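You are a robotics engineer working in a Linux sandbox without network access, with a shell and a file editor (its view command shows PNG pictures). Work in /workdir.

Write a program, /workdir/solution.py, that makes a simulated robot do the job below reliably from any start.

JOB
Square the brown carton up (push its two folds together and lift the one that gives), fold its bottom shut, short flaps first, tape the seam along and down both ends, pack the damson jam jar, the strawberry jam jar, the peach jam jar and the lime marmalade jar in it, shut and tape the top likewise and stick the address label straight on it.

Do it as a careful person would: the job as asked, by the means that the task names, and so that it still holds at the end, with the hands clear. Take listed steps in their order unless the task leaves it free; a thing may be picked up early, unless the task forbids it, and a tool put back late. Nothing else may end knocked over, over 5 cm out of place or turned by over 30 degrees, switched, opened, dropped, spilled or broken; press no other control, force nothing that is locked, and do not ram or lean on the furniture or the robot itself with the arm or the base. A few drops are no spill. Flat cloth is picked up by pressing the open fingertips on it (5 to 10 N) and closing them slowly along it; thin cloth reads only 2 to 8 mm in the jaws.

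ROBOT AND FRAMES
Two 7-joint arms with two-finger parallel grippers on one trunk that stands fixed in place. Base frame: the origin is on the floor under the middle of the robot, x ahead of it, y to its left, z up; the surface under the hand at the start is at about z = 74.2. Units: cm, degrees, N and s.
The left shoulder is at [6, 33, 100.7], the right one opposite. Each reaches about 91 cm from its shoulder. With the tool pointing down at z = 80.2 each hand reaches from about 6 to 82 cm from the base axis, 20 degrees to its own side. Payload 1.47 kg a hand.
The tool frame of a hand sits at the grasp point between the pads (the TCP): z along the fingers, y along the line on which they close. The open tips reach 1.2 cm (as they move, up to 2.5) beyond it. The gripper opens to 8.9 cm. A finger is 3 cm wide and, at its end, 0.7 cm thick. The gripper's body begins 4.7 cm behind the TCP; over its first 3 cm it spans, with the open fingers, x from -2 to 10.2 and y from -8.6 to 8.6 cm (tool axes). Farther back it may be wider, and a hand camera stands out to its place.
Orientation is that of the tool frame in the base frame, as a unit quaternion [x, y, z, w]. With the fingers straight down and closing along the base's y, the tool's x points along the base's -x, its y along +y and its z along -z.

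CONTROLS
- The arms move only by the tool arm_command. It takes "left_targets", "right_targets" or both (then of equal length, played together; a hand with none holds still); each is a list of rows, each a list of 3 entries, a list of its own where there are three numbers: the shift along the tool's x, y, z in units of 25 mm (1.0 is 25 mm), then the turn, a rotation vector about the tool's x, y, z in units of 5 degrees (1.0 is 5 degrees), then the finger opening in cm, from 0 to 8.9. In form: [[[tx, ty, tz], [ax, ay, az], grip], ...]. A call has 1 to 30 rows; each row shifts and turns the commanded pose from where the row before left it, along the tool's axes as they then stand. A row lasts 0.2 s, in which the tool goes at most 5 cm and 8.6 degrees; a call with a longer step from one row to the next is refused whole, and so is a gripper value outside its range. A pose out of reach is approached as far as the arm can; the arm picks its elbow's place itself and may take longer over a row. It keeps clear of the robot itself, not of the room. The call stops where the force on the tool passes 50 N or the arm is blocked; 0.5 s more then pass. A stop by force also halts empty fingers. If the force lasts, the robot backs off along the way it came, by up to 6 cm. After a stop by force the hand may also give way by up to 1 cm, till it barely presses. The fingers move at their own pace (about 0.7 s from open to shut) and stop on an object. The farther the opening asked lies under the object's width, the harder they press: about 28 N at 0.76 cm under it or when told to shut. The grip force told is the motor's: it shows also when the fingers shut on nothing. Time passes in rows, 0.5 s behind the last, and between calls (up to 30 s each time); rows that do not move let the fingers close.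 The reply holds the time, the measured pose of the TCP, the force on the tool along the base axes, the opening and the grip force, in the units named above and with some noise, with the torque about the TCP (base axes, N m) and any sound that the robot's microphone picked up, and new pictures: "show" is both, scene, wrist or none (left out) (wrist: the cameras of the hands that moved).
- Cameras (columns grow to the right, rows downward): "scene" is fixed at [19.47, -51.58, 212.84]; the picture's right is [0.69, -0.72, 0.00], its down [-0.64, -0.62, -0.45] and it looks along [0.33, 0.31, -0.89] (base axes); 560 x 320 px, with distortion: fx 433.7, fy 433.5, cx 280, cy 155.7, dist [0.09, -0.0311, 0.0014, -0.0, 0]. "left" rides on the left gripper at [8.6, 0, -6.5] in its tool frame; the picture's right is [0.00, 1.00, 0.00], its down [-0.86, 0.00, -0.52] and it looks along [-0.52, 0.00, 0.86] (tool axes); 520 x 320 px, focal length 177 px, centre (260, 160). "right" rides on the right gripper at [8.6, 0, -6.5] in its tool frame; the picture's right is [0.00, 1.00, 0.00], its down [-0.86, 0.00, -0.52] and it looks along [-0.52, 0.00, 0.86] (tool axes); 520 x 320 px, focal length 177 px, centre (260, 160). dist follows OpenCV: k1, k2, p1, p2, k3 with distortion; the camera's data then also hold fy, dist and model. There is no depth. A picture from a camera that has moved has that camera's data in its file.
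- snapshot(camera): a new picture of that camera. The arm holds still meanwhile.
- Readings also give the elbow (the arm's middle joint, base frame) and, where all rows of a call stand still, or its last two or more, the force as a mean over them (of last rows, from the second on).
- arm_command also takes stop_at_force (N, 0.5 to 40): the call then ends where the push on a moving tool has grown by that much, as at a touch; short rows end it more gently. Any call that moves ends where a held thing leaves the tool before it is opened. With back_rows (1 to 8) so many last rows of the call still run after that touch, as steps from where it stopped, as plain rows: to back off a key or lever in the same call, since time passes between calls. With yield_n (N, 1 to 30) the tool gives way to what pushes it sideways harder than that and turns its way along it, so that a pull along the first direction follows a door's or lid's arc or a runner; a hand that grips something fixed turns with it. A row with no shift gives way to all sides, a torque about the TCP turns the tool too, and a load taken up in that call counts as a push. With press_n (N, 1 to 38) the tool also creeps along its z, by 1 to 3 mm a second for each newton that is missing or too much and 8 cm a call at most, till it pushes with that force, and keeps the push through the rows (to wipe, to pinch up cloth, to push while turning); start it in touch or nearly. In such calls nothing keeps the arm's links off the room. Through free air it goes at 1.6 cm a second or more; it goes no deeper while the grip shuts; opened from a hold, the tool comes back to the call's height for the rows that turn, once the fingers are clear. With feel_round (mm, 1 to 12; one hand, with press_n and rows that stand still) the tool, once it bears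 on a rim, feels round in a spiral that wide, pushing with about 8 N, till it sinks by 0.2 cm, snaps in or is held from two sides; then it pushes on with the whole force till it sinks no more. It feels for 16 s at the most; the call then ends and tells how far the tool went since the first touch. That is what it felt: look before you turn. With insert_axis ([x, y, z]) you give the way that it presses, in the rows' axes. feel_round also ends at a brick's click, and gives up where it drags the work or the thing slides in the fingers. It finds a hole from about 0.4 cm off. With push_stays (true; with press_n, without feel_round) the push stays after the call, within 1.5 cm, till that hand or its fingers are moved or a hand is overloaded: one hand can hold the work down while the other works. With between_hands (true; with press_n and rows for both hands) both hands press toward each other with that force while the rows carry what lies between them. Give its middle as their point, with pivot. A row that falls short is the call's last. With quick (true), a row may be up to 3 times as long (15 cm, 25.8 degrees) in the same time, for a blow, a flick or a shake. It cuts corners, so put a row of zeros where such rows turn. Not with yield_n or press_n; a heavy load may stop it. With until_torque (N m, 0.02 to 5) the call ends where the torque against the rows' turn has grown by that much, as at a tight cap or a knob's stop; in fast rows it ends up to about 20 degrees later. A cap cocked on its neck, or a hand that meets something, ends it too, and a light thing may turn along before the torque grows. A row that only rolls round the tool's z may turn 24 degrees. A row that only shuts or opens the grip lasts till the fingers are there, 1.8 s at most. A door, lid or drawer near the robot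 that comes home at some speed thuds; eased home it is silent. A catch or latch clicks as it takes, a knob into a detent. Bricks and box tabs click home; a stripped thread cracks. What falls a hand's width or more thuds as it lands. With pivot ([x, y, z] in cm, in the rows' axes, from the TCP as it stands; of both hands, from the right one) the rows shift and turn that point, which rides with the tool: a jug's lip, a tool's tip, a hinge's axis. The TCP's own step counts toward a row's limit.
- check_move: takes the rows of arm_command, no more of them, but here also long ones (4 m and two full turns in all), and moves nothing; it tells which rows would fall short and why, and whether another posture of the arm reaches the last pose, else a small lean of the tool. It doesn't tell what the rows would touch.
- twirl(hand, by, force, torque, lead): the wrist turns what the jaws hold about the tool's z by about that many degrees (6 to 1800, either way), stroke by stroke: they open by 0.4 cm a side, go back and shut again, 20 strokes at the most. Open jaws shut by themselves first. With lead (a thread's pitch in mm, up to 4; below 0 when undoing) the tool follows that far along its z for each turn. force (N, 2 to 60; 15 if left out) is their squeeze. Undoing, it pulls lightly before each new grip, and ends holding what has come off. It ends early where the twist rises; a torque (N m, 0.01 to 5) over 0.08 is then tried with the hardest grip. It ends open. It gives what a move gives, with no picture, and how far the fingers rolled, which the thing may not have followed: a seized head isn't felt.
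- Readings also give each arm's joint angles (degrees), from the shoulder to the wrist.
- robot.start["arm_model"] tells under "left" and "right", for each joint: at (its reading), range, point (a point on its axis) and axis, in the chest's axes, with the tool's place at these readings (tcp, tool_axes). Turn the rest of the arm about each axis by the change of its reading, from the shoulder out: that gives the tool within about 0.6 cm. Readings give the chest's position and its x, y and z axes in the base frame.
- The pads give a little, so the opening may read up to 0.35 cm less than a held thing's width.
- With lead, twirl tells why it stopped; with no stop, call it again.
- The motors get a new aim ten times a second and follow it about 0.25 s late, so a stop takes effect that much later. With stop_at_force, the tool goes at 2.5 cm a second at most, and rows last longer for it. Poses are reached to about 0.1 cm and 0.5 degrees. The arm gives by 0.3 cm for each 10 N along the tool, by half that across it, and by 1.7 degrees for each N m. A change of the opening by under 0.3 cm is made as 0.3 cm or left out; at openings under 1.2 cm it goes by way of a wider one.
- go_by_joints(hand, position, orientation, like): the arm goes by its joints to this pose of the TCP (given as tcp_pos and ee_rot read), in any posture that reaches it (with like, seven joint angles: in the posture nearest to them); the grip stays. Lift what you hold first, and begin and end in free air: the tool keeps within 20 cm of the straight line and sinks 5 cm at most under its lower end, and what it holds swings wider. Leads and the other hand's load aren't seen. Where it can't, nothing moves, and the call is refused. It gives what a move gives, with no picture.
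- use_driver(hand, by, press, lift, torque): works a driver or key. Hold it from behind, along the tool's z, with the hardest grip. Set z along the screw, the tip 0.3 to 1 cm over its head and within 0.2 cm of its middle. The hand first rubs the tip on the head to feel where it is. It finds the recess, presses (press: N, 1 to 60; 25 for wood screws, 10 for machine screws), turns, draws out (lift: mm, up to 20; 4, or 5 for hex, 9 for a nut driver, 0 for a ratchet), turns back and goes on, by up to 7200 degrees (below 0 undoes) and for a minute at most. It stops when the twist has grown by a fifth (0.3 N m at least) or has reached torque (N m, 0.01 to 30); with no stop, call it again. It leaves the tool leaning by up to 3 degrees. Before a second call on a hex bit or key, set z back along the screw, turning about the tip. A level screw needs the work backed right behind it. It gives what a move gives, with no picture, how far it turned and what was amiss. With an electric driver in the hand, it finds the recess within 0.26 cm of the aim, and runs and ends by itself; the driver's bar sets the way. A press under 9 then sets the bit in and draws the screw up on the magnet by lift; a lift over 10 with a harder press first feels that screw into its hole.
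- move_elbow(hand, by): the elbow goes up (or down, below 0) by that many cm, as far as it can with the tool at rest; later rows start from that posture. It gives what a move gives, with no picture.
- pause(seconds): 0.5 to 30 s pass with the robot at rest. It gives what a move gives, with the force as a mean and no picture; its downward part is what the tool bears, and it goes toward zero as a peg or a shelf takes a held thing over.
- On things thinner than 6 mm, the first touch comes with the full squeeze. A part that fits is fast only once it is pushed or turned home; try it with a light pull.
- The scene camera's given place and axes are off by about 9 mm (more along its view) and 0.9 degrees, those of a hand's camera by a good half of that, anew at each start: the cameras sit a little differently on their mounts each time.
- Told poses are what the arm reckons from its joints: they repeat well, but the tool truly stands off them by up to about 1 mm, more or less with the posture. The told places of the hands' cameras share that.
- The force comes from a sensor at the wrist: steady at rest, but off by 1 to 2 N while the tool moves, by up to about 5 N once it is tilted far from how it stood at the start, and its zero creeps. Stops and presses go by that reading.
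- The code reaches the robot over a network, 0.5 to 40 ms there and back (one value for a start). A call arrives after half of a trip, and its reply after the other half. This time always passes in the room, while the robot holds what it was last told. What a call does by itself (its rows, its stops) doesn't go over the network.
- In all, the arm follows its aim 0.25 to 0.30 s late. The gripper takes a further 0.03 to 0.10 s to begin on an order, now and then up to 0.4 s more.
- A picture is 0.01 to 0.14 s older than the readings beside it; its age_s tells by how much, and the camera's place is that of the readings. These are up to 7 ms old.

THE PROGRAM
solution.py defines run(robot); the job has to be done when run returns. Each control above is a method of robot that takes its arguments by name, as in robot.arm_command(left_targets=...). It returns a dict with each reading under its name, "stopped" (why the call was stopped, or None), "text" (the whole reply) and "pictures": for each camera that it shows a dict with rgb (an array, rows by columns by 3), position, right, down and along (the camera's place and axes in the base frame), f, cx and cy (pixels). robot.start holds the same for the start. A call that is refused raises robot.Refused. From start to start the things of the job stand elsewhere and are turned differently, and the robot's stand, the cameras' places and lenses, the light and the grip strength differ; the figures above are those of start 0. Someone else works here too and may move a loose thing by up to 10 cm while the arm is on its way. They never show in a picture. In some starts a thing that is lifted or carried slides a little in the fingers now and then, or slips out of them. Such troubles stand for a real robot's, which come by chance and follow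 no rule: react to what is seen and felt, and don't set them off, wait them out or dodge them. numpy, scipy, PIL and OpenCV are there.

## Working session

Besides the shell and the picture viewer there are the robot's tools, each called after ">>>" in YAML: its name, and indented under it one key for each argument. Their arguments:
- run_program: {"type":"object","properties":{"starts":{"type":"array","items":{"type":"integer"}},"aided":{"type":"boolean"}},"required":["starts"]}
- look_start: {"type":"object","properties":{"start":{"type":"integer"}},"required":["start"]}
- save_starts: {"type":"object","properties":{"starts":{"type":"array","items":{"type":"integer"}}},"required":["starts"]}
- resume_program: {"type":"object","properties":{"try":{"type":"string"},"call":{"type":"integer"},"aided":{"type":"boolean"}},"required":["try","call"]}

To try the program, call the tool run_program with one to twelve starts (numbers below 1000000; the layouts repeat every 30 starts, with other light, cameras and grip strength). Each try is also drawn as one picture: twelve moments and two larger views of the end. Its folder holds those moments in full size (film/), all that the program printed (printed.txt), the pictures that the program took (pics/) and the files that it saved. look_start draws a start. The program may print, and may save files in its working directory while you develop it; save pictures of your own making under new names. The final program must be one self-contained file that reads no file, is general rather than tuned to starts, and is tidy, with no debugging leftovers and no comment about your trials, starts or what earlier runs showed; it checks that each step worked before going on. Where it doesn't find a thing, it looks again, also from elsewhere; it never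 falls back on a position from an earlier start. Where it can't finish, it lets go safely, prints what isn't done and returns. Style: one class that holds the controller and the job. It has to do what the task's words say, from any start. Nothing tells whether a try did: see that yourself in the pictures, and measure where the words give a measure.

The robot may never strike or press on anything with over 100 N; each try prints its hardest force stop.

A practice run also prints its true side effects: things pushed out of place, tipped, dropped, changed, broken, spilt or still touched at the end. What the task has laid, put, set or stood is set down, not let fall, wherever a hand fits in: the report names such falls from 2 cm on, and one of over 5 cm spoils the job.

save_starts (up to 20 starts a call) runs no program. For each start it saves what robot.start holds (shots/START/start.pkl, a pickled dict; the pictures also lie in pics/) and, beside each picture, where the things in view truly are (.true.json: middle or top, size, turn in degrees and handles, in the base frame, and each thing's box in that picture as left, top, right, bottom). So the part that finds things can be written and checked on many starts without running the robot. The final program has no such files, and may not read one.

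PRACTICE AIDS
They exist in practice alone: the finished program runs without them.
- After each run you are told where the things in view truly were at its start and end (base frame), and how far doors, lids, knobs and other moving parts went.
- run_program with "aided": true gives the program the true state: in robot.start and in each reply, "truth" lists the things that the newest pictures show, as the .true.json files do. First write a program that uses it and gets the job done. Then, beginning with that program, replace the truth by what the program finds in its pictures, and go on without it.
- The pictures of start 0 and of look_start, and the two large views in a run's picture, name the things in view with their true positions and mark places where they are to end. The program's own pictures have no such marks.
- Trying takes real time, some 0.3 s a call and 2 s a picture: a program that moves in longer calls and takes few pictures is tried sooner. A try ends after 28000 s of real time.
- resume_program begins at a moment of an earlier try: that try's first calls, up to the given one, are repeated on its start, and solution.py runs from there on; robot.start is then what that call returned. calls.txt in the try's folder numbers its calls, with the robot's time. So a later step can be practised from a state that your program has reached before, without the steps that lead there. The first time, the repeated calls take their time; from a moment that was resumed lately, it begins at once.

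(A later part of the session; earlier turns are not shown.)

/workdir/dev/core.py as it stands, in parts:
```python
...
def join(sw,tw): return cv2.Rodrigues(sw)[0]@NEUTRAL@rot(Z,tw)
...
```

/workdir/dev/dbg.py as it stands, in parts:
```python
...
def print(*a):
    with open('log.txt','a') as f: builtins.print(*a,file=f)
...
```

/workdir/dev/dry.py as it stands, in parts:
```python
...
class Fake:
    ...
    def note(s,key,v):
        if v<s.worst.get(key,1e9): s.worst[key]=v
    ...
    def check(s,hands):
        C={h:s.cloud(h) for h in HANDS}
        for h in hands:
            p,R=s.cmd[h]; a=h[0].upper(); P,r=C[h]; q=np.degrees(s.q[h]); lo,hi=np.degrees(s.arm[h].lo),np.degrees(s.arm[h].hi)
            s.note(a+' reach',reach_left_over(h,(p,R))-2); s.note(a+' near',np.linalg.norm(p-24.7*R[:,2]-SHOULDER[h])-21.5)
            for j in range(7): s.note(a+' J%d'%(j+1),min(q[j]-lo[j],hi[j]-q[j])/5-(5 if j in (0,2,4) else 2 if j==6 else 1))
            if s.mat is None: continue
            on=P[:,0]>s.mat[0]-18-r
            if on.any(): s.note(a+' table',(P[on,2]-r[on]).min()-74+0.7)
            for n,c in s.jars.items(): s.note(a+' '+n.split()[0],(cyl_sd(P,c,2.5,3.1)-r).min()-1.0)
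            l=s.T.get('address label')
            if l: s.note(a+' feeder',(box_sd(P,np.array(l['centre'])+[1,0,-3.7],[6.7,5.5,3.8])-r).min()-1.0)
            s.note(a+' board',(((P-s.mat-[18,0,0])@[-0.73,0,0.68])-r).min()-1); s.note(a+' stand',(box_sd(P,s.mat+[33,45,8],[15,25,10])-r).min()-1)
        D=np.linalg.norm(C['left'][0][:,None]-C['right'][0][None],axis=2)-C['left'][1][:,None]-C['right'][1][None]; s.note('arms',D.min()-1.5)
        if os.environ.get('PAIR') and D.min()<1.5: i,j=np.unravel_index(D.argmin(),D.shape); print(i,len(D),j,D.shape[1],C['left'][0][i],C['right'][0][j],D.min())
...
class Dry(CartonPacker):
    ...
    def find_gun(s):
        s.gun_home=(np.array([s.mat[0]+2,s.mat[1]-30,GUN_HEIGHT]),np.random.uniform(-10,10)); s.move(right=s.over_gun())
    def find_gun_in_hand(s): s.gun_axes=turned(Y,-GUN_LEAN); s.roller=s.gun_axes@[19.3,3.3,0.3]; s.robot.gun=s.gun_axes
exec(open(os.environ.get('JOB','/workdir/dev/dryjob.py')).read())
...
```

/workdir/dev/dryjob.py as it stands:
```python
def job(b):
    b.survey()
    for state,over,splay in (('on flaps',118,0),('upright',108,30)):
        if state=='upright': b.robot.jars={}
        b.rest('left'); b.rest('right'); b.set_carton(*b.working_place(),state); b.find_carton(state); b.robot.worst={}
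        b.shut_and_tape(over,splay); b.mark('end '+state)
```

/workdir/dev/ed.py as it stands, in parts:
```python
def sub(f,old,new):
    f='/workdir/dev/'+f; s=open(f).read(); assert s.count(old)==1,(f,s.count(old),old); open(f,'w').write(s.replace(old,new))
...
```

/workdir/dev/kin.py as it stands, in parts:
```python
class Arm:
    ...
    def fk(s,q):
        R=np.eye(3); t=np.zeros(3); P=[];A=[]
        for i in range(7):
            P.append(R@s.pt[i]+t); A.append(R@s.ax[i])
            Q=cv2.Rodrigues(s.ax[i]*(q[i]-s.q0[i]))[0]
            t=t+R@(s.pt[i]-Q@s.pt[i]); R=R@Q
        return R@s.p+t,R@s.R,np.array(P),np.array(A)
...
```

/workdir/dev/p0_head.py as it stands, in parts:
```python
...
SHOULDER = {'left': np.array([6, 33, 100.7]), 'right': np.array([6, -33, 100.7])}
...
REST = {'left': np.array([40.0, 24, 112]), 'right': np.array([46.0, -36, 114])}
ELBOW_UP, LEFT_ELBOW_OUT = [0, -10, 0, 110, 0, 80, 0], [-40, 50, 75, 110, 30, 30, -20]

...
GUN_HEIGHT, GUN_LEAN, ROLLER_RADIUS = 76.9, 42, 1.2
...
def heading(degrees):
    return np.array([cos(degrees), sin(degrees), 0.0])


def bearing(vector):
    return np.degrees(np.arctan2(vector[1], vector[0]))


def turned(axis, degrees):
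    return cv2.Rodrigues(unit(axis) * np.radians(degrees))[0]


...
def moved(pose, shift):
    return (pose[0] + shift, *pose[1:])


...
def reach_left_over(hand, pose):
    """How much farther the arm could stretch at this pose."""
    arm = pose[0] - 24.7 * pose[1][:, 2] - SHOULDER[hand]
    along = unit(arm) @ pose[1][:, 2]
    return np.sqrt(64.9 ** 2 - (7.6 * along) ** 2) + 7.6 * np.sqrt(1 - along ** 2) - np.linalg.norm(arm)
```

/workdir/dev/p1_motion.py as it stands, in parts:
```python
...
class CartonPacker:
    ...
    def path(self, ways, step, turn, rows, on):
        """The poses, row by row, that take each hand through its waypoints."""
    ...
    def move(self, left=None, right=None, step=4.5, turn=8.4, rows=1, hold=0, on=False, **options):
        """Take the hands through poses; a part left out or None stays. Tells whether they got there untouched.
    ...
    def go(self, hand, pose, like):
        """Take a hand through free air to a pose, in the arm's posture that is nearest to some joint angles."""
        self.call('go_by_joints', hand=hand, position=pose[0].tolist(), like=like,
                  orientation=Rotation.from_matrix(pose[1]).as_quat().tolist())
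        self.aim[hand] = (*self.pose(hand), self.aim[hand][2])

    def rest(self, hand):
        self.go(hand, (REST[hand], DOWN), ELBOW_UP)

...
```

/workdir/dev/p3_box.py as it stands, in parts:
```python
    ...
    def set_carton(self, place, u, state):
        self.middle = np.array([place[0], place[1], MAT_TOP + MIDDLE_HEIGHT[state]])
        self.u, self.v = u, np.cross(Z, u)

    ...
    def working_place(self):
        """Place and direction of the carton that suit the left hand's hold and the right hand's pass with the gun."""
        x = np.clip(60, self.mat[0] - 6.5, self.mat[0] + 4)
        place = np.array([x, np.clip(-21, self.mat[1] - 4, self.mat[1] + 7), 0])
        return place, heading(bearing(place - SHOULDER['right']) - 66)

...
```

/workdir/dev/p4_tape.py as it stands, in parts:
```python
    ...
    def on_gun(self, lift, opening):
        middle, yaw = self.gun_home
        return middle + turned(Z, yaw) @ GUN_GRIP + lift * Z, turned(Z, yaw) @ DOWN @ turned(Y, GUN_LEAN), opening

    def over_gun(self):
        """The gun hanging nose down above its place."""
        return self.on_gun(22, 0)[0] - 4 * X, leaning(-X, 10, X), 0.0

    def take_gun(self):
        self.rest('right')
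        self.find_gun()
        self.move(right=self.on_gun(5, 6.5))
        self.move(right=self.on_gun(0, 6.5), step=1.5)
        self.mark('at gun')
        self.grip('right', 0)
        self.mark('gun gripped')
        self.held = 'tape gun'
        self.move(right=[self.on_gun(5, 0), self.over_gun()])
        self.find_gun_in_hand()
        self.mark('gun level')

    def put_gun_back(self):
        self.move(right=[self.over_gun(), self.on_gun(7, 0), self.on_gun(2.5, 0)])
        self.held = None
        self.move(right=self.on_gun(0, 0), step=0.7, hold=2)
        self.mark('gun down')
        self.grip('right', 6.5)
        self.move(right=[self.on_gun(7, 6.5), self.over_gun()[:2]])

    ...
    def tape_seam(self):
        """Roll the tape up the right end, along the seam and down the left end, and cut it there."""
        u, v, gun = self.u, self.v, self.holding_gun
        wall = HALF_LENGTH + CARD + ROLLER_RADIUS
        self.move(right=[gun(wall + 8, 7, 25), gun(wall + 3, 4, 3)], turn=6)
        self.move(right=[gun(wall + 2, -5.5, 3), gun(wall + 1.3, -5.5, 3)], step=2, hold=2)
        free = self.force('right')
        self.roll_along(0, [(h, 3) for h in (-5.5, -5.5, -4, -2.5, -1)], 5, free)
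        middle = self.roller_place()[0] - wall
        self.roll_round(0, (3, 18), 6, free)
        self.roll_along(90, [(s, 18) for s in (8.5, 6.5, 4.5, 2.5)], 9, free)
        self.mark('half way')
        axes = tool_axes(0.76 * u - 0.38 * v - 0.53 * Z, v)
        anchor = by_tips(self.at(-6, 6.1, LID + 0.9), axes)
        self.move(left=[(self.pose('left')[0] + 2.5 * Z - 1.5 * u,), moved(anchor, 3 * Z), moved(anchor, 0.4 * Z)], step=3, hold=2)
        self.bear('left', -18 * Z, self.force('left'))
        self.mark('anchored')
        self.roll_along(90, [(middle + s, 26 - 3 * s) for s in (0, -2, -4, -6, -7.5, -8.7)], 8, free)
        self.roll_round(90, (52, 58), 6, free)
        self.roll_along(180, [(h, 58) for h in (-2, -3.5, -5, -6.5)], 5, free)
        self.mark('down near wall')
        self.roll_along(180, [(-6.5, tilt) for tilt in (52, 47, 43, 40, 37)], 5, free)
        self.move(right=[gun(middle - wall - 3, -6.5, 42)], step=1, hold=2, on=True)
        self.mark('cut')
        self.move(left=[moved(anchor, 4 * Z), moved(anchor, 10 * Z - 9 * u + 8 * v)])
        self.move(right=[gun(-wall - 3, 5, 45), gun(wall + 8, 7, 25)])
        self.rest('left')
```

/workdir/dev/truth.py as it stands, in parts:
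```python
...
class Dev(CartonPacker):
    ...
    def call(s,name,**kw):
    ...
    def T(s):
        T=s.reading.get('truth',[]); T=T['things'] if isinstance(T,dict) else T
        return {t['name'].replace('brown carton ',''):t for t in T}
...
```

View /workdir/start0/pics/000_scene.png

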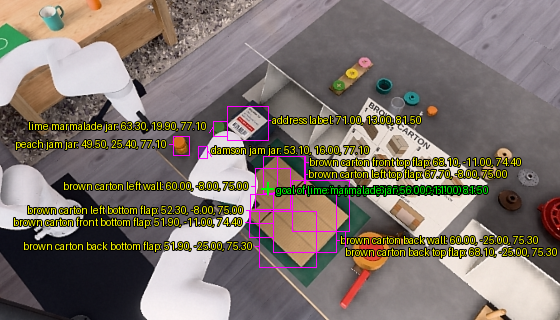

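```bash
cd /workdir && cat > dev/study2.py <<'EOF'
import sys; sys.argv=['x']; __name__='x'; exec(open('/workdir/dev/dry.py').read())
def torso(A,q):
    P=A.fk(q)[2]; L=np.vstack([np.linspace(P[1],P[3],8),np.linspace(P[3],P[4],12),P[6:7]]); return np.linalg.norm(L[:,:2],axis=1).min()
def track(b):
    g=b.holding_gun
    return [('start',g(14.6,4,3)),('low',g(12,-5.5,3)),('edge',g(10.4,1.2,18)),('half',g(2.5,1.2,18)),('-4',g(-4,1.2,38)),('near',g(-8.7,1.2,52)),('over',g(-11.6,0,58)),('down',g(-11.6,-6.5,58)),('cut',g(-11.6,-6.5,37)),('up',g(-14.6,5,45)),('back',g(19,7,25))]
for state in ('on flaps','upright'):
  for ups in ((),('half',),('half','near')):
    b=Dry(Fake(0)); b.out=[]; F=b.robot; A=F.arm['right']; b.set_carton([59,-21.8],heading(-54),state); b.gun_axes=turned(Y,-46.7); b.roller=b.gun_axes@[19.4,3.3,0]; T=track(b)
    b.rest('right'); print(state,ups)
    for n,p in T:
        b.move(right=p,step=2)
        if n in ups: b.call('move_elbow',hand='right',by=30)
        q=F.q['right']; print('   ',n,np.degrees(q).round().astype(int),'elbow',A.fk(q)[2][3].round(),'torso %.0f'%torso(A,q))
EOF
OMP_NUM_THREADS=1 python3 dev/study2.py
```

```text
on flaps ()
    start [ -8   6  -2  96  38  50 115] elbow [ 14. -34. 129.] torso 34
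    low [ -7   5   0 111  46  37 105] elbow [ 14. -34. 129.] torso 34
    edge [ -3  -9   6 122  28  24 119] elbow [  7. -32. 130.] torso 33
    half [ -2 -17  14 130  22  21 132] elbow [  2. -32. 130.] torso 32
    -4 [-21 -35  48 144   3  10 160] elbow [ -6. -24. 127.] torso 22
    near [-28 -54  69 145   6  13 169] elbow [-12. -18. 120.] torso 14
    over [-29 -64  78 143  10  16 172] elbow [-14. -16. 115.] torso 10
    down [-33 -68  89 146  19  10 173] elbow [-14. -14. 112.] torso 10
    cut [-29 -44  72 148  25   7 158] elbow [ -8. -19. 123.] torso 16
    up [-26 -58  64 135  23  28 157] elbow [-13. -18. 118.] torso 12
    back [-28  -5  26 111  27  28 114] elbow [  9. -32. 130.] torso 33
on flaps ('half',)
    start [ -8   6  -2  96  38  50 115] elbow [ 14. -34. 129.] torso 34
    low [ -7   5   0 111  46  37 105] elbow [ 14. -34. 129.] torso 34
    edge [ -3  -9   6 122  28  24 119] elbow [  7. -32. 130.] torso 33
    half [ -2 -17  14 130  22  21 132] elbow [  2. -32. 130.] torso 32
    -4 [-21 -35  48 144   3  10 160] elbow [ -6. -24. 127.] torso 22
    near [-28 -54  69 145   6  13 169] elbow [-12. -18. 120.] torso 14
    over [-29 -64  78 143  10  16 172] elbow [-14. -16. 115.] torso 10
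    down [-33 -68  89 146  19  10 173] elbow [-14. -14. 112.] torso 10
    cut [-29 -44  72 148  25   7 158] elbow [ -8. -19. 123.] torso 16
    up [-26 -58  64 135  23  28 157] elbow [-13. -18. 118.] torso 12
    back [-28  -5  26 111  27  28 114] elbow [  9. -32. 130.] torso 33
on flaps ('half', 'near')
    start [ -8   6  -2  96  38  50 115] elbow [ 14. -34. 129.] torso 34
    low [ -7   5   0 111  46  37 105] elbow [ 14. -34. 129.] torso 34
    edge [ -3  -9   6 122  28  24 119] elbow [  7. -32. 130.] torso 33
    half [ -2 -17  14 130  22  21 132] elbow [  2. -32. 130.] torso 32
    -4 [-21 -35  48 144   3  10 160] elbow [ -6. -24. 127.] torso 22
    near [-27 -52  67 145  -3  12 175] elbow [-11. -19. 120.] torso 15
    over [-29 -62  77 144   6  16 175] elbow [-14. -16. 115.] torso 11
    down [-33 -67  88 146  17  10 175] elbow [-14. -14. 112.] torso 10
    cut [-29 -43  71 148  23   6 159] elbow [ -8. -20. 123.] torso 16
    up [-26 -57  64 135  22  27 157] elbow [-13. -19. 118.] torso 12
    back [-27  -5  25 111  27  28 114] elbow [  9. -32. 130.] torso 33
upright ()
    start [ -8   7  -1 104  43  42 107] elbow [ 15. -34. 129.] torso 34
    low [ -7  10   2 116  56  30  94] elbow [ 16. -34. 129.] torso 34
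    edge [ -1  -5   7 128  39  14 108] elbow [  9. -32. 130.] torso 34
    half [ -1 -13  15 137  31  10 124] elbow [  5. -32. 130.] torso 32
    -4 [-31 -34  63 150  12  -1 157] elbow [ -4. -22. 126.] torso 20
    near [-34 -58  82 149  19   5 167] elbow [-11. -15. 117.] torso 12
    over [-33 -69  89 146  23  11 170] elbow [-14. -14. 111.] torso 9
    down [-37 -74 101 146  32   6 172] elbow [-14. -12. 108.] torso 9
    cut [-39 -42  88 150  34  -5 156] elbow [ -6. -17. 123.] torso 15
    up [-28 -61  74 141  33  20 155] elbow [-13. -17. 116.] torso 11
    back [-29  -3  29 119  34  18 106] elbow [ 10. -32. 130.] torso 34
upright ('half',)
    start [ -8   7  -1 104  43  42 107] elbow [ 15. -34. 129.] torso 34
    low [ -7  10   2 116  56  30  94] elbow [ 16. -34. 129.] torso 34
    edge [ -1  -5   7 128  39  14 108] elbow [  9. -32. 130.] torso 34
    half [ -1 -13  15 137  31  10 124] elbow [  5. -32. 130.] torso 32
    -4 [-31 -34  63 150  12  -1 157] elbow [ -4. -22. 126.] torso 20
    near [-34 -58  82 149  19   5 167] elbow [-11. -15. 117.] torso 12
    over [-33 -69  89 146  23  11 170] elbow [-14. -14. 111.] torso 9
    down [-37 -74 101 146  32   6 172] elbow [-14. -12. 108.] torso 9
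    cut [-39 -42  88 150  34  -5 156] elbow [ -6. -17. 123.] torso 15
    up [-28 -61  74 141  33  20 155] elbow [-13. -17. 116.] torso 11
    back [-29  -3  29 119  34  18 106] elbow [ 10. -32. 130.] torso 34
upright ('half', 'near')
    start [ -8   7  -1 104  43  42 107] elbow [ 15. -34. 129.] torso 34
    low [ -7  10   2 116  56  30  94] elbow [ 16. -34. 129.] torso 34
    edge [ -1  -5   7 128  39  14 108] elbow [  9. -32. 130.] torso 34
    half [ -1 -13  15 137  31  10 124] elbow [  5. -32. 130.] torso 32
    -4 [-31 -34  63 150  12  -1 157] elbow [ -4. -22. 126.] torso 20
    near [-33 -56  80 149   8   4 175] elbow [-11. -16. 118.] torso 13
    over [-33 -67  89 146  17  10 175] elbow [-14. -14. 112.] torso 10
    down [-37 -73 100 146  29   5 175] elbow [-14. -12. 108.] torso 9
    cut [-39 -41  87 151  31  -5 159] elbow [ -6. -17. 123.] torso 15
    up [-28 -60  74 141  31  20 157] elbow [-13. -17. 117.] torso 11
    back [-27  -3  27 119  33  18 106] elbow [ 10. -32. 130.] torso 34
```

```bash
cd /workdir && cat > dev/study2.py <<'EOF'
import sys; sys.argv=['x']; __name__='x'; exec(open('/workdir/dev/dry.py').read())
def torso(A,q):
    P=A.fk(q)[2]; L=np.vstack([np.linspace(P[1],P[3],8),np.linspace(P[3],P[4],12),P[6:7]]); return np.linalg.norm(L[:,:2],axis=1).min()
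def track(b):
    g=b.holding_gun
    return [('start',g(14.6,4,3)),('low',g(12,-5.5,3)),('edge',g(10.4,1.2,18)),('half',g(2.5,1.2,18)),('-4',g(-4,1.2,34)),('near',g(-8.7,1.2,48)),('over',g(-11.6,0,54)),('down',g(-11.6,-6.5,54)),('cut',g(-11.6,-6.5,37)),('up',g(-14.6,5,45)),('back',g(19,7,25))]
def one(state,place,off,like,ups,show=True):
    b=Dry(Fake(0)); b.out=[]; F=b.robot; A=F.arm['right']; b.set_carton(place,heading(bearing(np.r_[place,0]-SHOULDER['right'])-off),state); b.gun_axes=turned(Y,-46.7); b.roller=b.gun_axes@[19.4,3.3,0]; T=track(b)
    b.rest('right'); print(state,place,off,like,ups)
    if like: b.go('right',T[0][1],like)
    for n,p in T:
        b.move(right=p,step=2)
        if n in ups: b.call('move_elbow',hand='right',by=30)
        q=F.q['right']
        if n in('start','low','half','near','down','cut','back'): print('   ',n,np.degrees(q).round().astype(int),'elbow',A.fk(q)[2][3].round(),'torso %.0f'%torso(A,q),'near %.0f'%np.linalg.norm(p[0]-24.7*p[1][:,2]-SHOULDER['right']),'err %.1f'%np.linalg.norm(A.fk(q)[0]-p[0]))
if __file__.endswith('study2.py'):
  for state in ('upright',):
    one(state,[59,-21.8],50,None,())
    one(state,[59,-21.8],66,[-45,38,70,58,150,-59,-14],())
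    one(state,[59,-21.8],66,[-45,38,70,58,150,-59,-14],('half','near'))
    one(state,[59,-21.8],54,[-45,38,70,58,150,-59,-14],('half','near'))
EOF
OMP_NUM_THREADS=1 python3 dev/study2.py
```

```text
upright [59, -21.8] 50 None ()
    start [-6 19 -4 88 46 57 97] elbow [ 20. -35. 127.] torso 34 near 62 err 0.0
    low [ -5  18  -1 102  53  45  86] elbow [ 20. -34. 127.] torso 34 near 56 err 0.0
    half [  4 -11   6 132  51  23  90] elbow [  5. -32. 130.] torso 33 near 43 err 0.0
    near [ -3 -30  61 160  65 -19 102] elbow [ -6. -28. 127.] torso 20 near 27 err 0.0
    down [-39 -30 111 163  57 -38 129] elbow [ -3. -19. 125.] torso 17 near 25 err 0.0
    cut [  3 -18  48 165  39 -25 125] elbow [  0. -29. 130.] torso 24 near 26 err 0.0
    back [  0   5  -1 108  46  31  84] elbow [ 14. -33. 129.] torso 34 near 54 err 0.0
upright [59, -21.8] 66 [-45, 38, 70, 58, 150, -59, -14] ()
    start [-38  52  72  49 148 -64 -30] elbow [ 28. -44. 118.] torso 34 near 56 err 0.0
    low [-51  48  71  79 150 -43 -26] elbow [ 24. -48. 119.] torso 34 near 50 err 0.0
    half [-64  12  85 105 158 -29 -12] elbow [ 14. -37. 129.] torso 34 near 42 err 0.0
    near [-94 -11 157 128  97 -50  71] elbow [  9. -23. 129.] torso 19 near 37 err 0.0
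    down [-87 -30 156 128  94 -51  89] elbow [  7. -14. 124.] torso 14 near 37 err 0.0
    cut [-91 -12 151 135  91 -39  87] elbow [  9. -23. 128.] torso 20 near 35 err 0.0
    back [-52  32  77  81 138 -43 -19] elbow [ 20. -43. 125.] torso 34 near 50 err 0.0
upright [59, -21.8] 66 [-45, 38, 70, 58, 150, -59, -14] ('half', 'near')
    start [-38  52  72  49 148 -64 -30] elbow [ 28. -44. 118.] torso 34 near 56 err 0.0
    low [-51  48  71  79 150 -43 -26] elbow [ 24. -48. 119.] torso 34 near 50 err 0.0
    half [-59   8  76 104 170 -28 -24] elbow [ 13. -35. 129.] torso 34 near 42 err 0.0
    near [-94 -11 157 128  97 -50  71] elbow [  9. -23. 129.] torso 19 near 37 err 0.0
    down [-87 -30 156 128  94 -51  89] elbow [  7. -14. 124.] torso 14 near 37 err 0.0
    cut [-90 -12 151 135  91 -39  87] elbow [  9. -23. 128.] torso 20 near 35 err 0.0
    back [-52  32  77  81 138 -43 -19] elbow [ 20. -43. 125.] torso 34 near 50 err 0.0
upright [59, -21.8] 54 [-45, 38, 70, 58, 150, -59, -14] ('half', 'near')
    start [-22  71 128  27  90 -86 -38] elbow [ 32. -39. 113.] torso 34 near 60 err 1.9
    low [-35  88 125  63  89 -81 -23] elbow [ 32. -46. 105.] torso 34 near 55 err 0.0
    half [-64  18  80 101 175 -31 -44] elbow [ 15. -40. 128.] torso 34 near 43 err 0.0
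    near [-175   39  175  161  175    2    3] elbow [ -8. -35. 127.] torso 33 near 30 err 25.4
    down [-174   39  175  171  175   16  -89] elbow [ -8. -35. 127.] torso 34 near 28 err 26.4
    cut [-175   28  175  155  175   -1  -81] elbow [ -3. -34. 129.] torso 34 near 28 err 25.1
    back [-42  38  67  66 153 -47 -45] elbow [ 24. -43. 122.] torso 34 near 53 err 0.0
```

```bash
cd /workdir && sed -i "s/Pool(2).map(ev,/map(ev,/" dev/study3.py && time OMP_NUM_THREADS=1 python3 dev/study3.py
```

```text
[54, -21] on t20 n18 r 9 J4: 2  | t18 n21 r10 J4: 6  | t17 n24 r12 J4:10  | t15 n27 r13 J4:14  | t14 n29 r14 J4:19 
[54, -21] up t17 n16 r12 J4: 0! | t17 n19 r13 J4: 4  | t16 n22 r15 J4: 9  | t15 n25 r15 J4:13  | t13 n27 r15 J4:17 
[59, -21] on t20 n21 r 5 J4: 8  | t19 n24 r 6 J4:11  | t18 n26 r 8 J4:15  | t16 n29 r 9 J4:19  | t14 n32 r10 J7:13 
[59, -21] up t13 n19 r 8 J5:15  | t16 n22 r 9 J4:13  | t15 n25 r11 J4:16  | t14 n28 r12 J4:19  | t13 n30 r14 J7:18 
[64, -21] on t22 n24 r 1 J4:15  | t20 n27 r 2 J4:17  | t18 n30 r 4 J4:20  | t15 n32 r 5 J7:12  | t14 n35 r 7 J7: 2 
[64, -21] up t13 n23 r 4 J5: 6! | t20 n26 r 5 J1:12! | t20 n29 r 7 J6:17! | t13 n31 r 8 J7:23  | t11 n34 r 9 J7: 7 
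[60, -17] on t20 n22 r 3 J4:11  | t19 n25 r 5 J4:14  | t18 n28 r 6 J4:17  | t16 n31 r 8 J7:20  | t14 n33 r 9 J7:11 
[60, -17] up t13 n21 r 6 J1:11  | t15 n24 r 8 J4:16  | t15 n26 r 9 J6:16  | t14 n29 r10 J4:22  | t12 n32 r12 J7:16 
[60, -26] on t22 n21 r 5 J4: 7  | t20 n24 r 6 J4:11  | t19 n27 r 8 J4:14  | t17 n29 r 9 J4:19  | t15 n32 r10 J7:11 
[60, -26] up t19 n20 r 8 J4: 8  | t18 n22 r 9 J4:13  | t17 n25 r11 J4:16  | t14 n28 r12 J4:19  | t12 n30 r13 J7:16 
[64, -26] on t23 n24 r 2 J4:13  | t21 n26 r 3 J4:16  | t18 n29 r 4 J4:19  | t15 n32 r 6 J7:13  | t14 n35 r 7 J7: 3 
[64, -26] up t14 n22 r 4 J5: 7! | t21 n25 r 6 J4:19! | t17 n28 r 7 J6:22  | t13 n31 r 9 J4:24  | t11 n33 r10 J7: 8 
real	0m10.673s
user	0m10.498s
sys	0m0.157s
```

```bash
cd /workdir && cat > dev/study3.py <<'EOF'
__file__='x'; exec(open('/workdir/dev/study2.py').read())
def ev(a):
    state,place,off,gam,like=a
    b=Dry(Fake(0)); b.out=[]; F=b.robot; A=F.arm['right']; b.set_carton(place,heading(bearing(np.r_[place,0]-SHOULDER['right'])-off),state); b.gun_axes=turned(Y,-gam); b.roller=b.gun_axes@[19.4,3.3,0]; T=track(b)
    b.rest('right'); b.go('right',T[0][1],like); q=F.q['right']; path=b.path({'right':[p for n,p in T]},2,4,1,False)['right']; Q=[];E=0;t=99;near=99;reach=99
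    for p,R,_ in path:
        q,e=A.ik(p,R,q,iters=12,center=0.15); Q.append(np.degrees(q)); E=max(E,e); t=min(t,torso(A,q)); near=min(near,np.linalg.norm(p-24.7*R[:,2]-SHOULDER['right'])); reach=min(reach,reach_left_over('right',(p,R)))
    Q=np.array(Q); m=np.minimum(Q-np.degrees(A.lo),np.degrees(A.hi)-Q).min(0); j=m.argmin()
    return 't%2.0f r%2.0f J%d:%2.0f s%3.0f%s'%(t,reach,j+1,m[j],Q[:,5].max(),'!' if E>0.02 else ' ')
offs=(58,62,66,70,74)
for like in ([-45,38,70,58,150,-59,-14],[-45,70,100,70,110,-60,-14]):
  for place in ([54,-21],[59,-21],[64,-21],[60,-17],[60,-26],[64,-26]):
    for state in ('on flaps','upright'):
        print(place,state[:2],' | '.join(map(ev,[(state,place,o,46.7,like) for o in offs])))
EOF
time OMP_NUM_THREADS=1 python3 dev/study3.py
```

```text
[54, -21] on t10 r14 J5: 0 s-30! | t11 r16 J3: 0 s-36  | t12 r17 J3: 1 s-38  | t12 r18 J3: 8 s-39  | t12 r20 J3:13 s-39 
[54, -21] up t11 r18 J3: 0 s-22! | t11 r19 J3: 0 s-24  | t11 r20 J3: 0 s-26  | t12 r22 J3: 0 s-28  | t12 r23 J3: 6 s-28 
[59, -21] on t 3 r10 J1: 0 s178! | t 1 r12 J1: 0 s167! | t 1 r13 J1: 0 s -8! | t 2 r15 J1: 0 s-10! | t23 r16 J6: 6 s-39 
[59, -21] up t16 r14 J6: 0 s-62! | t14 r15 J3:13 s-24  | t13 r16 J5:14 s-25  | t 5 r18 J5:16 s-20  | t23 r19 J6: 7 s-28 
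[64, -21] on t 3 r 7 J1: 0 s-10! | t 2 r 8 J1: 0 s-11! | t 4 r 9 J1: 0 s-14! | t 3 r11 J1: 0 s-18! | t 9 r12 J1: 0 s-19!
[64, -21] up t 8 r 9 J1: 0 s-10! | t 9 r11 J1: 0 s-11! | t 9 r12 J1: 0 s-11! | t 2 r14 J1: 0 s-13! | t26 r15 J6:16 s-33 
[60, -17] on t 2 r 9 J1: 0 s -8! | t 2 r10 J1: 0 s-10! | t 1 r12 J1: 0 s-11! | t 4 r13 J1: 0 s-11! | t 5 r14 J1: 0 s-15!
[60, -17] up t12 r12 J1: 0 s -9! | t18 r13 J6: 0 s-59! | t 4 r15 J1: 0 s-13! | t20 r16 J6:11 s-28  | t22 r18 J6:11 s-30 
[60, -26] on t 2 r10 J1: 0 s178! | t 6 r12 J1: 0 s -8! | t 7 r13 J1: 0 s -8! | t 3 r15 J1: 0 s-11! | t26 r16 J6: 6 s-39 
[60, -26] up t19 r13 J6: 0 s-62! | t21 r15 J6: 1 s-61  | t15 r16 J5:15 s-24  | t 6 r18 J5:19 s-20  | t26 r19 J6: 7 s-28 
[64, -26] on t 6 r 7 J1: 0 s-10! | t 9 r 9 J1: 0 s-11! | t 9 r10 J1: 0 s-14! | t 4 r11 J1: 0 s-16! | t 2 r13 J1: 0 s-18!
[64, -26] up t 6 r10 J1: 0 s-10! | t 4 r12 J1: 0 s-11! | t 5 r13 J1: 0 s-11! | t29 r14 J6: 0 s-49  | t28 r16 J6:15 s-32 
[54, -21] on t 4 r14 J1: 0 s -8! | t11 r16 J6:12 s-51  | t11 r17 J6:16 s-50  | t10 r18 J6:19 s-48  | t 8 r20 J6:22 s-43 
[54, -21] up t11 r18 J6:20 s-45  | t10 r19 J6:23 s-45  | t 9 r20 J6:26 s-41  | t 7 r22 J6:29 s-36  | t 7 r23 J6:31 s-33 
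[59, -21] on t 2 r10 J1: 0 s178! | t 3 r12 J1: 0 s178! | t 3 r13 J1: 0 s -8! | t 5 r15 J1: 0 s-10! | t23 r16 J6: 4 s-41 
[59, -21] up t13 r14 J1: 0 s -7! | t17 r15 J5: 0 s-23! | t20 r16 J5: 0 s-25! | t21 r18 J6: 7 s-28  | t23 r19 J6: 4 s-30 
[64, -21] on t 2 r 7 J1: 0 s -8! | t 2 r 8 J1: 0 s-10! | t 4 r 9 J1: 0 s-14! | t 4 r11 J1: 0 s-17! | t 9 r12 J1: 0 s-19!
[64, -21] up t 8 r 9 J1: 0 s -9! | t 9 r11 J1: 0 s-11! | t 9 r12 J1: 0 s-11! | t 2 r14 J1: 0 s-12! | t27 r15 J6: 5 s-42 
[60, -17] on t 4 r 9 J1: 0 s161! | t 1 r10 J1: 0 s -9! | t 3 r12 J1: 0 s-10! | t 4 r13 J1: 0 s-11! | t 1 r14 J1: 0 s-15!
[60, -17] up t12 r12 J1: 0 s -9! | t 4 r13 J1: 0 s-10! | t20 r15 J6: 0 s-54  | t21 r16 J6: 7 s-31  | t23 r18 J6: 5 s-34 
[60, -26] on t 0 r10 J1: 0 s178! | t 1 r12 J1: 0 s178! | t 7 r13 J1: 0 s -8! | t 3 r15 J1: 0 s-11! | t26 r16 J6: 4 s-41 
[60, -26] up t 3 r13 J1: 0 s156! | t21 r15 J6: 1 s-61  | t23 r16 J5: 0 s-25! | t24 r18 J6: 7 s-28  | t26 r19 J6: 4 s-30 
[64, -26] on t 5 r 7 J1: 0 s -9! | t 8 r 9 J1: 0 s-11! | t10 r10 J1: 0 s-13! | t 3 r11 J1: 0 s-14! | t11 r13 J1: 0 s-18!
[64, -26] up t 5 r10 J1: 0 s-10! | t 5 r12 J1: 0 s-11! | t 5 r13 J1: 0 s-11! | t12 r14 J1: 0 s-14! | t29 r16 J6: 5 s-40 
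real	0m43.256s
user	0m43.054s
sys	0m0.184s
```

```bash
cd /workdir && cat dev/ed.py && python3 - <<'EOF'
exec(open('dev/ed.py').read())
sub('dev/p3_box.py',"SHOULDER['right']) - 66)","SHOULDER['right']) - 51)")
sub('dev/dry.py',"            if s.mat is None: continue\n","            s.note(a+' torso',np.linalg.norm(P[r>0][:,:2],axis=1).min()-13)\n            if s.mat is None: continue\n")
sub('dev/p4_tape.py',"(middle + s, 26 - 3 * s) for s","(middle + s, 24 - 2.8 * s) for s")
sub('dev/p4_tape.py',"(52, 58), 6","(48, 54), 6")
sub('dev/p4_tape.py',"[(h, 58) for h","[(h, 54) for h")
sub('dev/p4_tape.py',"for tilt in (52, 47, 43, 40, 37)","for tilt in (48, 43, 40, 37)")
sub('dev/p4_tape.py',"moved(anchor, 0.4 * Z)], step=3","moved(anchor, 1.2 * Z)], step=3")
sub('dev/dry.py',"turned(Y,-GUN_LEAN); s.roller=s.gun_axes@[19.3,3.3,0.3]","turned(Y,-46.7); s.roller=s.gun_axes@[19.4,3.3,0.1]")
EOF
time OMP_NUM_THREADS=1 python3 dev/dry.py; FULL=1 OMP_NUM_THREADS=1 python3 dev/dry.py 0
```

```text
def sub(f,old,new):
    f='/workdir/dev/'+f; s=open(f).read(); assert s.count(old)==1,(f,s.count(old),old); open(f,'w').write(s.replace(old,new))
def between(f,first,last,new):
    """replace from the text `first` up to (not including) the text `last` (None: end)"""
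    f='/workdir/dev/'+f; s=open(f).read(); a=s.index(first); b=len(s) if last is None else s.index(last,a+1); open(f,'w').write(s[:a]+new+s[b:])
down near wall | R J7 | n=29 13:-2.0 19:-2.0 20:-2.0 22:-2.0 28:-2.0
gun down | R board | n=18 20:-0.4 16:-0.4 11:-0.4 15:-0.4 10:-0.3
gun down | R ik | n=3 19:-31.6 23:-0.5 6:-0.1
cut | R J7 | n=8 19:-2.0 28:-0.9 20:-0.9 13:-0.8 22:-0.7
short ready | R reach | n=1 19:-0.6
down near wall | R ik | n=1 19:-35.8
down near wall | arms | n=1 19:-3.1
cut | R ik | n=1 19:-36.3
cut | arms | n=1 19:-2.8
gun down | arms | n=1 19:-0.9
gun down | R J7 | n=1 19:-2.0
0 [ 61.  -18.   74.2] 100 calls 256 s
   look on flaps {} [[4,-23,7,114,3,88,11],[4,-10,10,110,-2,63,15]]
   elbow out {} [[-80,24,123,130,-24,25,3],[4,-10,10,110,-2,63,15]]
   short ready {} [[-14,17,56,123,-20,8,1],[-1,26,2,81,2,67,52]]
   short over {} [[10,31,33,106,-33,8,11],[3,20,4,101,1,54,59]]
   short released {} [[-38,15,77,115,-6,22,-15],[2,17,3,87,1,70,59]]
   shorts held {} [[-31,28,68,129,-7,-15,-24],[14,14,-3,107,0,58,154]]
   pinched {} [[-9,35,50,117,-3,-16,-28],[14,14,-3,107,0,58,154]]
   far flap {} [[49,36,4,116,32,-51,-76],[14,14,-3,107,0,58,154]]
   near ready {} [[49,36,4,116,32,-51,-76],[14,-19,-9,143,16,35,136]]
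   near flap {} [[49,36,4,116,32,-51,-76],[17,-3,-7,132,21,29,137]]
   near held {} [[49,36,4,116,32,-51,-76],[15,4,-11,125,27,32,126]]
   over {} [[27,24,20,108,26,-1,-37],[15,4,-11,125,27,32,126]]
   hold {} [[21,29,28,111,27,-7,-41],[15,4,-11,125,27,32,126]]
   shut {} [[21,29,28,111,27,-7,-41],[11,-18,-15,128,14,51,132]]
   at gun {} [[21,29,28,111,27,-7,-41],[-3,25,-11,122,147,12,-147]]
   gun gripped {} [[21,29,28,111,27,-7,-41],[-3,25,-11,122,147,12,-147]]
   gun level {} [[21,29,28,111,27,-7,-41],[-10,-1,-9,117,3,54,-21]]
   half way {} [[21,29,28,111,27,-7,-41],[-2,-15,14,131,35,16,119]]
   anchored {} [[-2,37,42,98,57,24,1],[-2,-15,14,131,35,16,119]]
   down near wall {'R J7': -0.2} [[-2,37,42,98,57,24,1],[-34,-67,91,147,28,1,165]]
   cut {} [[-2,37,42,98,57,24,1],[-30,-51,81,147,35,2,155]]
   gun down {'R ik': -0.7} [[4,-23,7,114,3,88,11],[-70,54,64,135,41,-43,-75]]
   end on flaps {'R ik': -0.4} [[4,-23,7,114,3,88,11],[-26,-1,6,117,4,54,-22]]
   look upright {} [[4,-23,7,114,3,88,11],[4,-10,10,120,-3,52,16]]
   elbow out {} [[-78,16,117,137,-15,11,-4],[4,-10,10,120,-3,52,16]]
   short ready {} [[5,21,34,125,-21,-1,1],[-1,29,2,88,2,57,52]]
   short over {} [[22,36,20,107,-24,0,5],[3,24,3,105,1,45,59]]
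   short released {} [[-27,17,65,121,-6,12,-16],[2,19,3,93,1,61,58]]
   shorts held {} [[-39,61,73,121,-5,-3,-31],[16,19,-5,111,2,48,153]]
   pinched {} [[-25,65,67,110,-4,-5,-32],[16,19,-5,111,2,48,153]]
   far flap {} [[41,48,12,112,28,-59,-78],[16,19,-5,111,2,48,153]]
   near ready {} [[41,48,12,112,28,-59,-78],[21,-12,-16,152,28,19,123]]
   near flap {} [[41,48,12,112,28,-59,-78],[23,4,-11,135,32,20,126]]
   near held {} [[41,48,12,112,28,-59,-78],[19,11,-14,127,40,24,115]]
   over {} [[22,33,28,108,29,-10,-45],[19,11,-14,127,40,24,115]]
   hold {} [[17,39,34,110,26,-16,-46],[19,11,-14,127,40,24,115]]
   shut {} [[17,39,34,110,26,-16,-46],[15,-15,-19,136,16,40,128]]
   at gun {} [[17,39,34,110,26,-16,-46],[-12,25,-4,123,131,15,-142]]
   gun gripped {} [[17,39,34,110,26,-16,-46],[-12,25,-4,123,131,15,-142]]
   gun level {} [[17,39,34,110,26,-16,-46],[-9,0,-10,116,4,55,-22]]
   half way {} [[17,39,34,110,26,-16,-46],[3,-10,12,135,51,6,104]]
   anchored {} [[-7,49,50,99,52,16,-3],[3,-10,12,135,51,6,104]]
   down near wall {} [[-7,49,50,99,52,16,-3],[-39,-73,105,145,49,-2,157]]
   cut {} [[-7,49,50,99,52,16,-3],[-39,-49,98,147,49,-8,150]]
   gun down {} [[4,-23,7,114,3,88,11],[-22,25,6,122,134,12,-149]]
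   end upright {} [[4,-23,7,114,3,88,11],[-25,0,5,116,4,55,-22]]
   end {} [[4,-23,7,114,3,88,11],[-25,0,5,116,4,55,-22]]Traceback (most recent call last):
  File "<stdin>", line 2, in <module>
  File "<string>", line 2, in sub
FileNotFoundError: [Errno 2] No such file or directory: '/workdir/dev/dev/p3_box.py'

real	0m33.149s
user	1m1.637s
sys	0m0.206s
```

```bash
cd /workdir && python3 - <<'EOF'
exec(open('dev/ed.py').read())
sub('p3_box.py',"SHOULDER['right']) - 66)","SHOULDER['right']) - 51)")
sub('dry.py',"            if s.mat is None: continue\n","            s.note(a+' torso',np.linalg.norm(P[r>0][:,:2],axis=1).min()-13)\n            if s.mat is None: continue\n")
sub('p4_tape.py',"(middle + s, 26 - 3 * s) for s","(middle + s, 24 - 2.8 * s) for s")
sub('p4_tape.py',"(52, 58), 6","(48, 54), 6")
sub('p4_tape.py',"[(h, 58) for h","[(h, 54) for h")
sub('p4_tape.py',"for tilt in (52, 47, 43, 40, 37)","for tilt in (48, 43, 40, 37)")
sub('p4_tape.py',"moved(anchor, 0.4 * Z)], step=3","moved(anchor, 1.2 * Z)], step=3")
sub('dry.py',"turned(Y,-GUN_LEAN); s.roller=s.gun_axes@[19.3,3.3,0.3]","turned(Y,-46.7); s.roller=s.gun_axes@[19.4,3.3,0.1]")
sub('p0_head.py',"ELBOW_UP, LEFT_ELBOW_OUT = [0, -10, 0, 110, 0, 80, 0], [-40, 50, 75, 110, 30, 30, -20]","ELBOW_UP = [0, -10, 0, 110, 0, 80, 0]\nELBOW_OUT = {'left': [-40, 50, 75, 110, 30, 30, -20], 'right': [-70, 35, 65, 115, 30, 55, -40]}")
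sub('p3_box.py',"LEFT_ELBOW_OUT","ELBOW_OUT['left']")
sub('p4_tape.py',"        self.find_gun()\n","        self.find_gun()\n        self.go('right', self.over_gun(), ELBOW_OUT['right'])\n")
sub('p4_tape.py',"        self.move(right=[self.over_gun(), self.on_gun(7, 0), self.on_gun(2.5, 0)])\n","        self.go('right', self.over_gun(), ELBOW_OUT['right'])\n        self.move(right=[self.on_gun(7, 0), self.on_gun(2.5, 0)])\n")
sub('p4_tape.py',"        self.move(right=[gun(wall + 8, 7, 25), gun(wall + 3, 4, 3)], turn=6)\n","        self.go('right', gun(wall + 10, 9, 25), ELBOW_UP[:6] + [100])\n        self.move(right=gun(wall + 3, 4, 3), turn=6)\n")
EOF
time OMP_NUM_THREADS=1 python3 dev/dry.py; FULL=1 OMP_NUM_THREADS=1 python3 dev/dry.py 0
```

```text
short over | L J3 | n=28 7:-2.7 26:-2.7 18:-2.7 2:-2.7 21:-2.7
far flap | L torso | n=29 26:-9.2 7:-9.2 2:-9.2 16:-9.2 23:-9.2
over | L J3 | n=30 0:-5.0 1:-5.0 2:-5.0 3:-5.0 4:-5.0
over | L torso | n=29 29:-8.8 10:-8.8 26:-8.8 7:-8.8 2:-8.8
hold | L J3 | n=29 9:-5.0 13:-5.0 15:-5.0 19:-5.0 20:-5.0
anchored | L ik | n=30 9:-58.8 15:-58.7 28:-57.7 13:-54.7 22:-54.5
anchored | L J1 | n=28 9:-5.0 13:-5.0 15:-5.0 22:-5.0 28:-5.0
anchored | L J3 | n=30 0:-5.0 1:-5.0 2:-5.0 3:-5.0 4:-5.0
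anchored | L J7 | n=26 19:-2.0 8:-1.9 29:-1.9 20:-1.9 11:-1.8
gun down | L J3 | n=30 9:-5.0 13:-5.0 15:-5.0 19:-5.0 20:-5.0
gun down | L J7 | n=23 0:-2.0 1:-2.0 2:-2.0 3:-2.0 4:-2.0
gun down | R table | n=30 4:-0.9 0:-0.9 23:-0.9 3:-0.9 8:-0.9
gun down | R board | n=30 17:-1.2 21:-1.2 25:-1.2 29:-1.2 24:-1.2
short ready | L J3 | n=22 13:-1.3 8:-0.6 11:-0.5 22:-0.4 18:-0.4
short released | L J3 | n=28 7:-2.3 26:-2.3 2:-2.3 18:-2.3 21:-2.3
shorts held | L J3 | n=25 29:-4.2 13:-3.3 15:-3.2 9:-3.2 8:-2.7
pinched | L J3 | n=30 29:-5.0 10:-4.0 6:-3.9 24:-3.8 27:-3.8
far flap | L J3 | n=28 29:-1.8 10:-1.0 6:-0.8 24:-0.8 27:-0.8
far flap | L J5 | n=28 29:-3.7 7:-3.4 26:-3.4 2:-3.4 5:-3.4
over | L ik | n=29 22:-19.7 28:-19.1 19:-18.7 13:-17.3 15:-16.0
over | L J5 | n=29 9:-5.0 13:-5.0 15:-5.0 20:-5.0 22:-5.0
hold | L J5 | n=25 9:-5.0 15:-5.0 19:-5.0 20:-5.0 22:-5.0
anchored | L J5 | n=25 9:-5.0 13:-5.0 15:-5.0 19:-5.0 20:-5.0
gun level | R J7 | n=1 1:-0.7
shorts held | L J5 | n=6 10:-3.2 6:-3.0 24:-2.9 27:-2.9 29:-2.8
shorts held | L J7 | n=5 10:-0.8 6:-0.5 24:-0.5 27:-0.5 29:-0.0
pinched | L J5 | n=6 10:-4.2 6:-4.2 24:-4.2 27:-4.2 25:-4.1
pinched | L J7 | n=6 6:-2.0 10:-2.0 24:-2.0 25:-2.0 27:-2.0
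gun down | L J1 | n=11 9:-5.0 13:-5.0 15:-5.0 19:-5.0 22:-5.0
gun down | L ik | n=13 9:-57.9 15:-57.9 28:-57.1 13:-54.5 22:-54.3
over | L J7 | n=7 19:-2.0 20:-2.0 28:-1.9 22:-1.6 9:-1.3
hold | L ik | n=7 20:-6.9 19:-6.5 28:-3.1 22:-1.4 13:-1.0
hold | L J7 | n=7 19:-2.0 20:-2.0 28:-1.7 22:-1.3 9:-1.0
gun down | L J5 | n=7 9:-5.0 13:-5.0 15:-5.0 19:-5.0 20:-5.0
at gun | R J7 | n=1 14:-0.1
gun gripped | R J7 | n=1 14:-0.0
gun down | R J7 | n=1 14:-0.1
short ready | R ik | n=1 19:-1.9
short ready | R reach | n=1 19:-3.1
short over | R ik | n=1 19:-46.8
short over | R reach | n=1 19:-1.3
short over | R J4 | n=1 19:-1.0
short over | R table | n=1 19:-10.1
short released | R ik | n=1 19:-47.4
short released | R J4 | n=1 19:-1.0
short released | R table | n=1 19:-7.7
shorts held | R ik | n=1 19:-37.9
shorts held | R J4 | n=1 19:-1.0
shorts held | R table | n=1 19:-3.1
far flap | arms | n=1 19:-1.6
near ready | R ik | n=1 19:-60.2
near ready | R J4 | n=1 19:-1.0
near ready | R table | n=1 19:-0.7
near ready | arms | n=1 19:-3.9
near flap | R ik | n=1 19:-58.9
near flap | R J4 | n=1 19:-1.0
near flap | R table | n=1 19:-1.3
near held | R ik | n=1 19:-60.6
near held | R J4 | n=1 19:-1.0
near held | R table | n=1 19:-2.8
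shut | R ik | n=1 19:-60.8
shut | R J4 | n=1 19:-1.0
half way | R reach | n=1 19:-2.3
anchored | L J4 | n=2 19:-1.0 20:-1.0
down near wall | R torso | n=1 19:-0.6
hold | L J4 | n=1 20:-1.0
anchored | L strawberry | n=1 20:-0.4
gun down | L J4 | n=1 20:-1.0
gun down | L J6 | n=1 20:-0.1
gun down | L torso | n=1 20:-2.0
gun down | R ik | n=1 22:-0.5
0 [ 61.  -18.   74.2] 104 calls 251 s
   look on flaps {} [[4,-23,7,114,3,88,11],[4,-10,10,110,-2,63,15]]
   elbow out {} [[-75,21,128,128,-48,32,45],[4,-10,10,110,-2,63,15]]
   short ready {} [[-81,-14,129,124,17,7,-2],[0,33,3,70,2,72,40]]
   short over {'L J3': -0.1} [[-104,-30,150,107,31,7,-14],[3,22,4,96,2,56,44]]
   short released {} [[-77,1,119,121,-8,18,9],[2,21,4,81,2,73,44]]
   shorts held {} [[-79,-23,104,131,-44,-30,54],[14,14,-3,106,1,58,138]]
   pinched {} [[-98,-34,120,117,-44,-32,61],[14,14,-3,106,1,58,138]]
   far flap {'L torso': -7.9} [[-65,-74,94,118,-31,-15,46],[14,14,-3,106,1,58,138]]
   near ready {} [[-65,-74,94,118,-31,-15,46],[10,-13,-11,135,24,44,110]]
   near flap {} [[-65,-74,94,118,-31,-15,46],[14,0,-7,127,28,38,114]]
   near held {} [[-65,-74,94,118,-31,-15,46],[11,9,-10,117,32,41,107]]
   over {'L J3': -3.6, 'L torso': -7.3} [[-121,-24,163,108,-23,-2,31],[11,9,-10,117,32,41,107]]
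   hold {'L J3': -2.4} [[-115,-28,156,112,-22,-8,33],[11,9,-10,117,32,41,107]]
   shut {} [[-115,-28,156,112,-22,-8,33],[6,-7,-15,116,22,60,109]]
   at gun {} [[-115,-28,156,112,-22,-8,33],[-70,42,50,138,11,-23,-54]]
   gun gripped {} [[-115,-28,156,112,-22,-8,33],[-70,42,50,138,11,-23,-54]]
   gun level {} [[-115,-28,156,112,-22,-8,33],[-76,0,55,115,4,55,-23]]
   half way {} [[-115,-28,156,112,-22,-8,33],[0,-13,8,124,39,31,102]]
   anchored {'L ik': -37.2, 'L J1': -2.7, 'L J3': -5.0, 'L J7': -1.6} [[-146,-37,164,94,-82,-41,168],[0,-13,8,124,39,31,102]]
   down near wall {} [[-146,-37,164,94,-82,-41,168],[-16,-47,79,163,37,-14,141]]
   cut {} [[-146,-37,164,94,-82,-41,168],[-4,-41,60,161,36,-4,136]]
   gun down {'L J3': -2.1, 'L J7': -2.0, 'R table': -0.9, 'R board': -0.9} [[4,-23,7,114,3,88,11],[-72,44,53,137,18,-24,-61]]
   end on flaps {} [[4,-23,7,114,3,88,11],[-75,0,54,115,4,55,-23]]
   look upright {} [[4,-23,7,114,3,88,11],[4,-10,10,120,-3,52,16]]
   elbow out {} [[-73,14,121,134,-54,20,52],[4,-10,10,120,-3,52,16]]
   short ready {'L J3': -0.4} [[-102,-19,151,126,19,-2,-3],[0,35,3,78,2,62,39]]
   short over {'L J3': -2.7} [[-115,-35,163,108,24,-1,-9],[3,27,4,101,2,47,44]]
   short released {'L J3': -2.3} [[-92,-4,134,128,5,8,0],[2,23,4,88,2,64,43]]
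   shorts held {'L J3': -2.5} [[-121,-14,152,124,131,32,-106],[15,19,-5,111,2,49,137]]
   pinched {'L J3': -0.7} [[-121,-28,153,112,134,33,-102],[15,19,-5,111,2,49,137]]
   far flap {'L J3': -0.2, 'L J5': -3.3, 'L torso': -9.2} [[-70,-83,108,89,161,-8,-135],[15,19,-5,111,2,49,137]]
   near ready {} [[-70,-83,108,89,161,-8,-135],[13,-5,-15,143,36,32,96]]
   near flap {} [[-70,-83,108,89,161,-8,-135],[17,6,-9,131,38,29,105]]
   near held {} [[-70,-83,108,89,161,-8,-135],[13,15,-11,119,40,34,99]]
   over {'L ik': -6.3, 'L J3': -5.0, 'L J5': -2.1, 'L torso': -8.8} [[-123,-39,173,78,151,-15,-140],[13,15,-11,119,40,34,99]]
   hold {'L J3': -4.3, 'L J5': -0.7} [[-116,-40,164,84,152,-7,-136],[13,15,-11,119,40,34,99]]
   shut {} [[-116,-40,164,84,152,-7,-136],[9,-4,-18,124,26,50,104]]
   at gun {} [[-116,-40,164,84,152,-7,-136],[-73,44,52,137,12,-20,-59]]
   gun gripped {} [[-116,-40,164,84,152,-7,-136],[-73,44,52,137,12,-20,-59]]
   gun level {} [[-116,-40,164,84,152,-7,-136],[-75,0,54,115,4,55,-23]]
   half way {} [[-116,-40,164,84,152,-7,-136],[0,-9,10,130,51,22,90]]
   anchored {'L ik': -19.2, 'L J3': -5.0, 'L J5': -0.8} [[-132,-30,167,105,113,30,-21],[0,-9,10,130,51,22,90]]
   down near wall {} [[-132,-30,167,105,113,30,-21],[-43,-30,113,160,56,-37,127]]
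   cut {} [[-132,-30,167,105,113,30,-21],[-18,-16,83,159,61,-30,114]]
   gun down {'L J3': -2.6, 'R table': -0.9, 'R board': -1.0} [[4,-23,7,114,3,88,11],[-74,45,55,136,19,-21,-66]]
   end upright {} [[4,-23,7,114,3,88,11],[-74,0,53,115,4,55,-23]]
   end {} [[4,-23,7,114,3,88,11],[-74,0,53,115,4,55,-23]]
real	0m31.935s
user	1m0.471s
sys	0m0.188s
```

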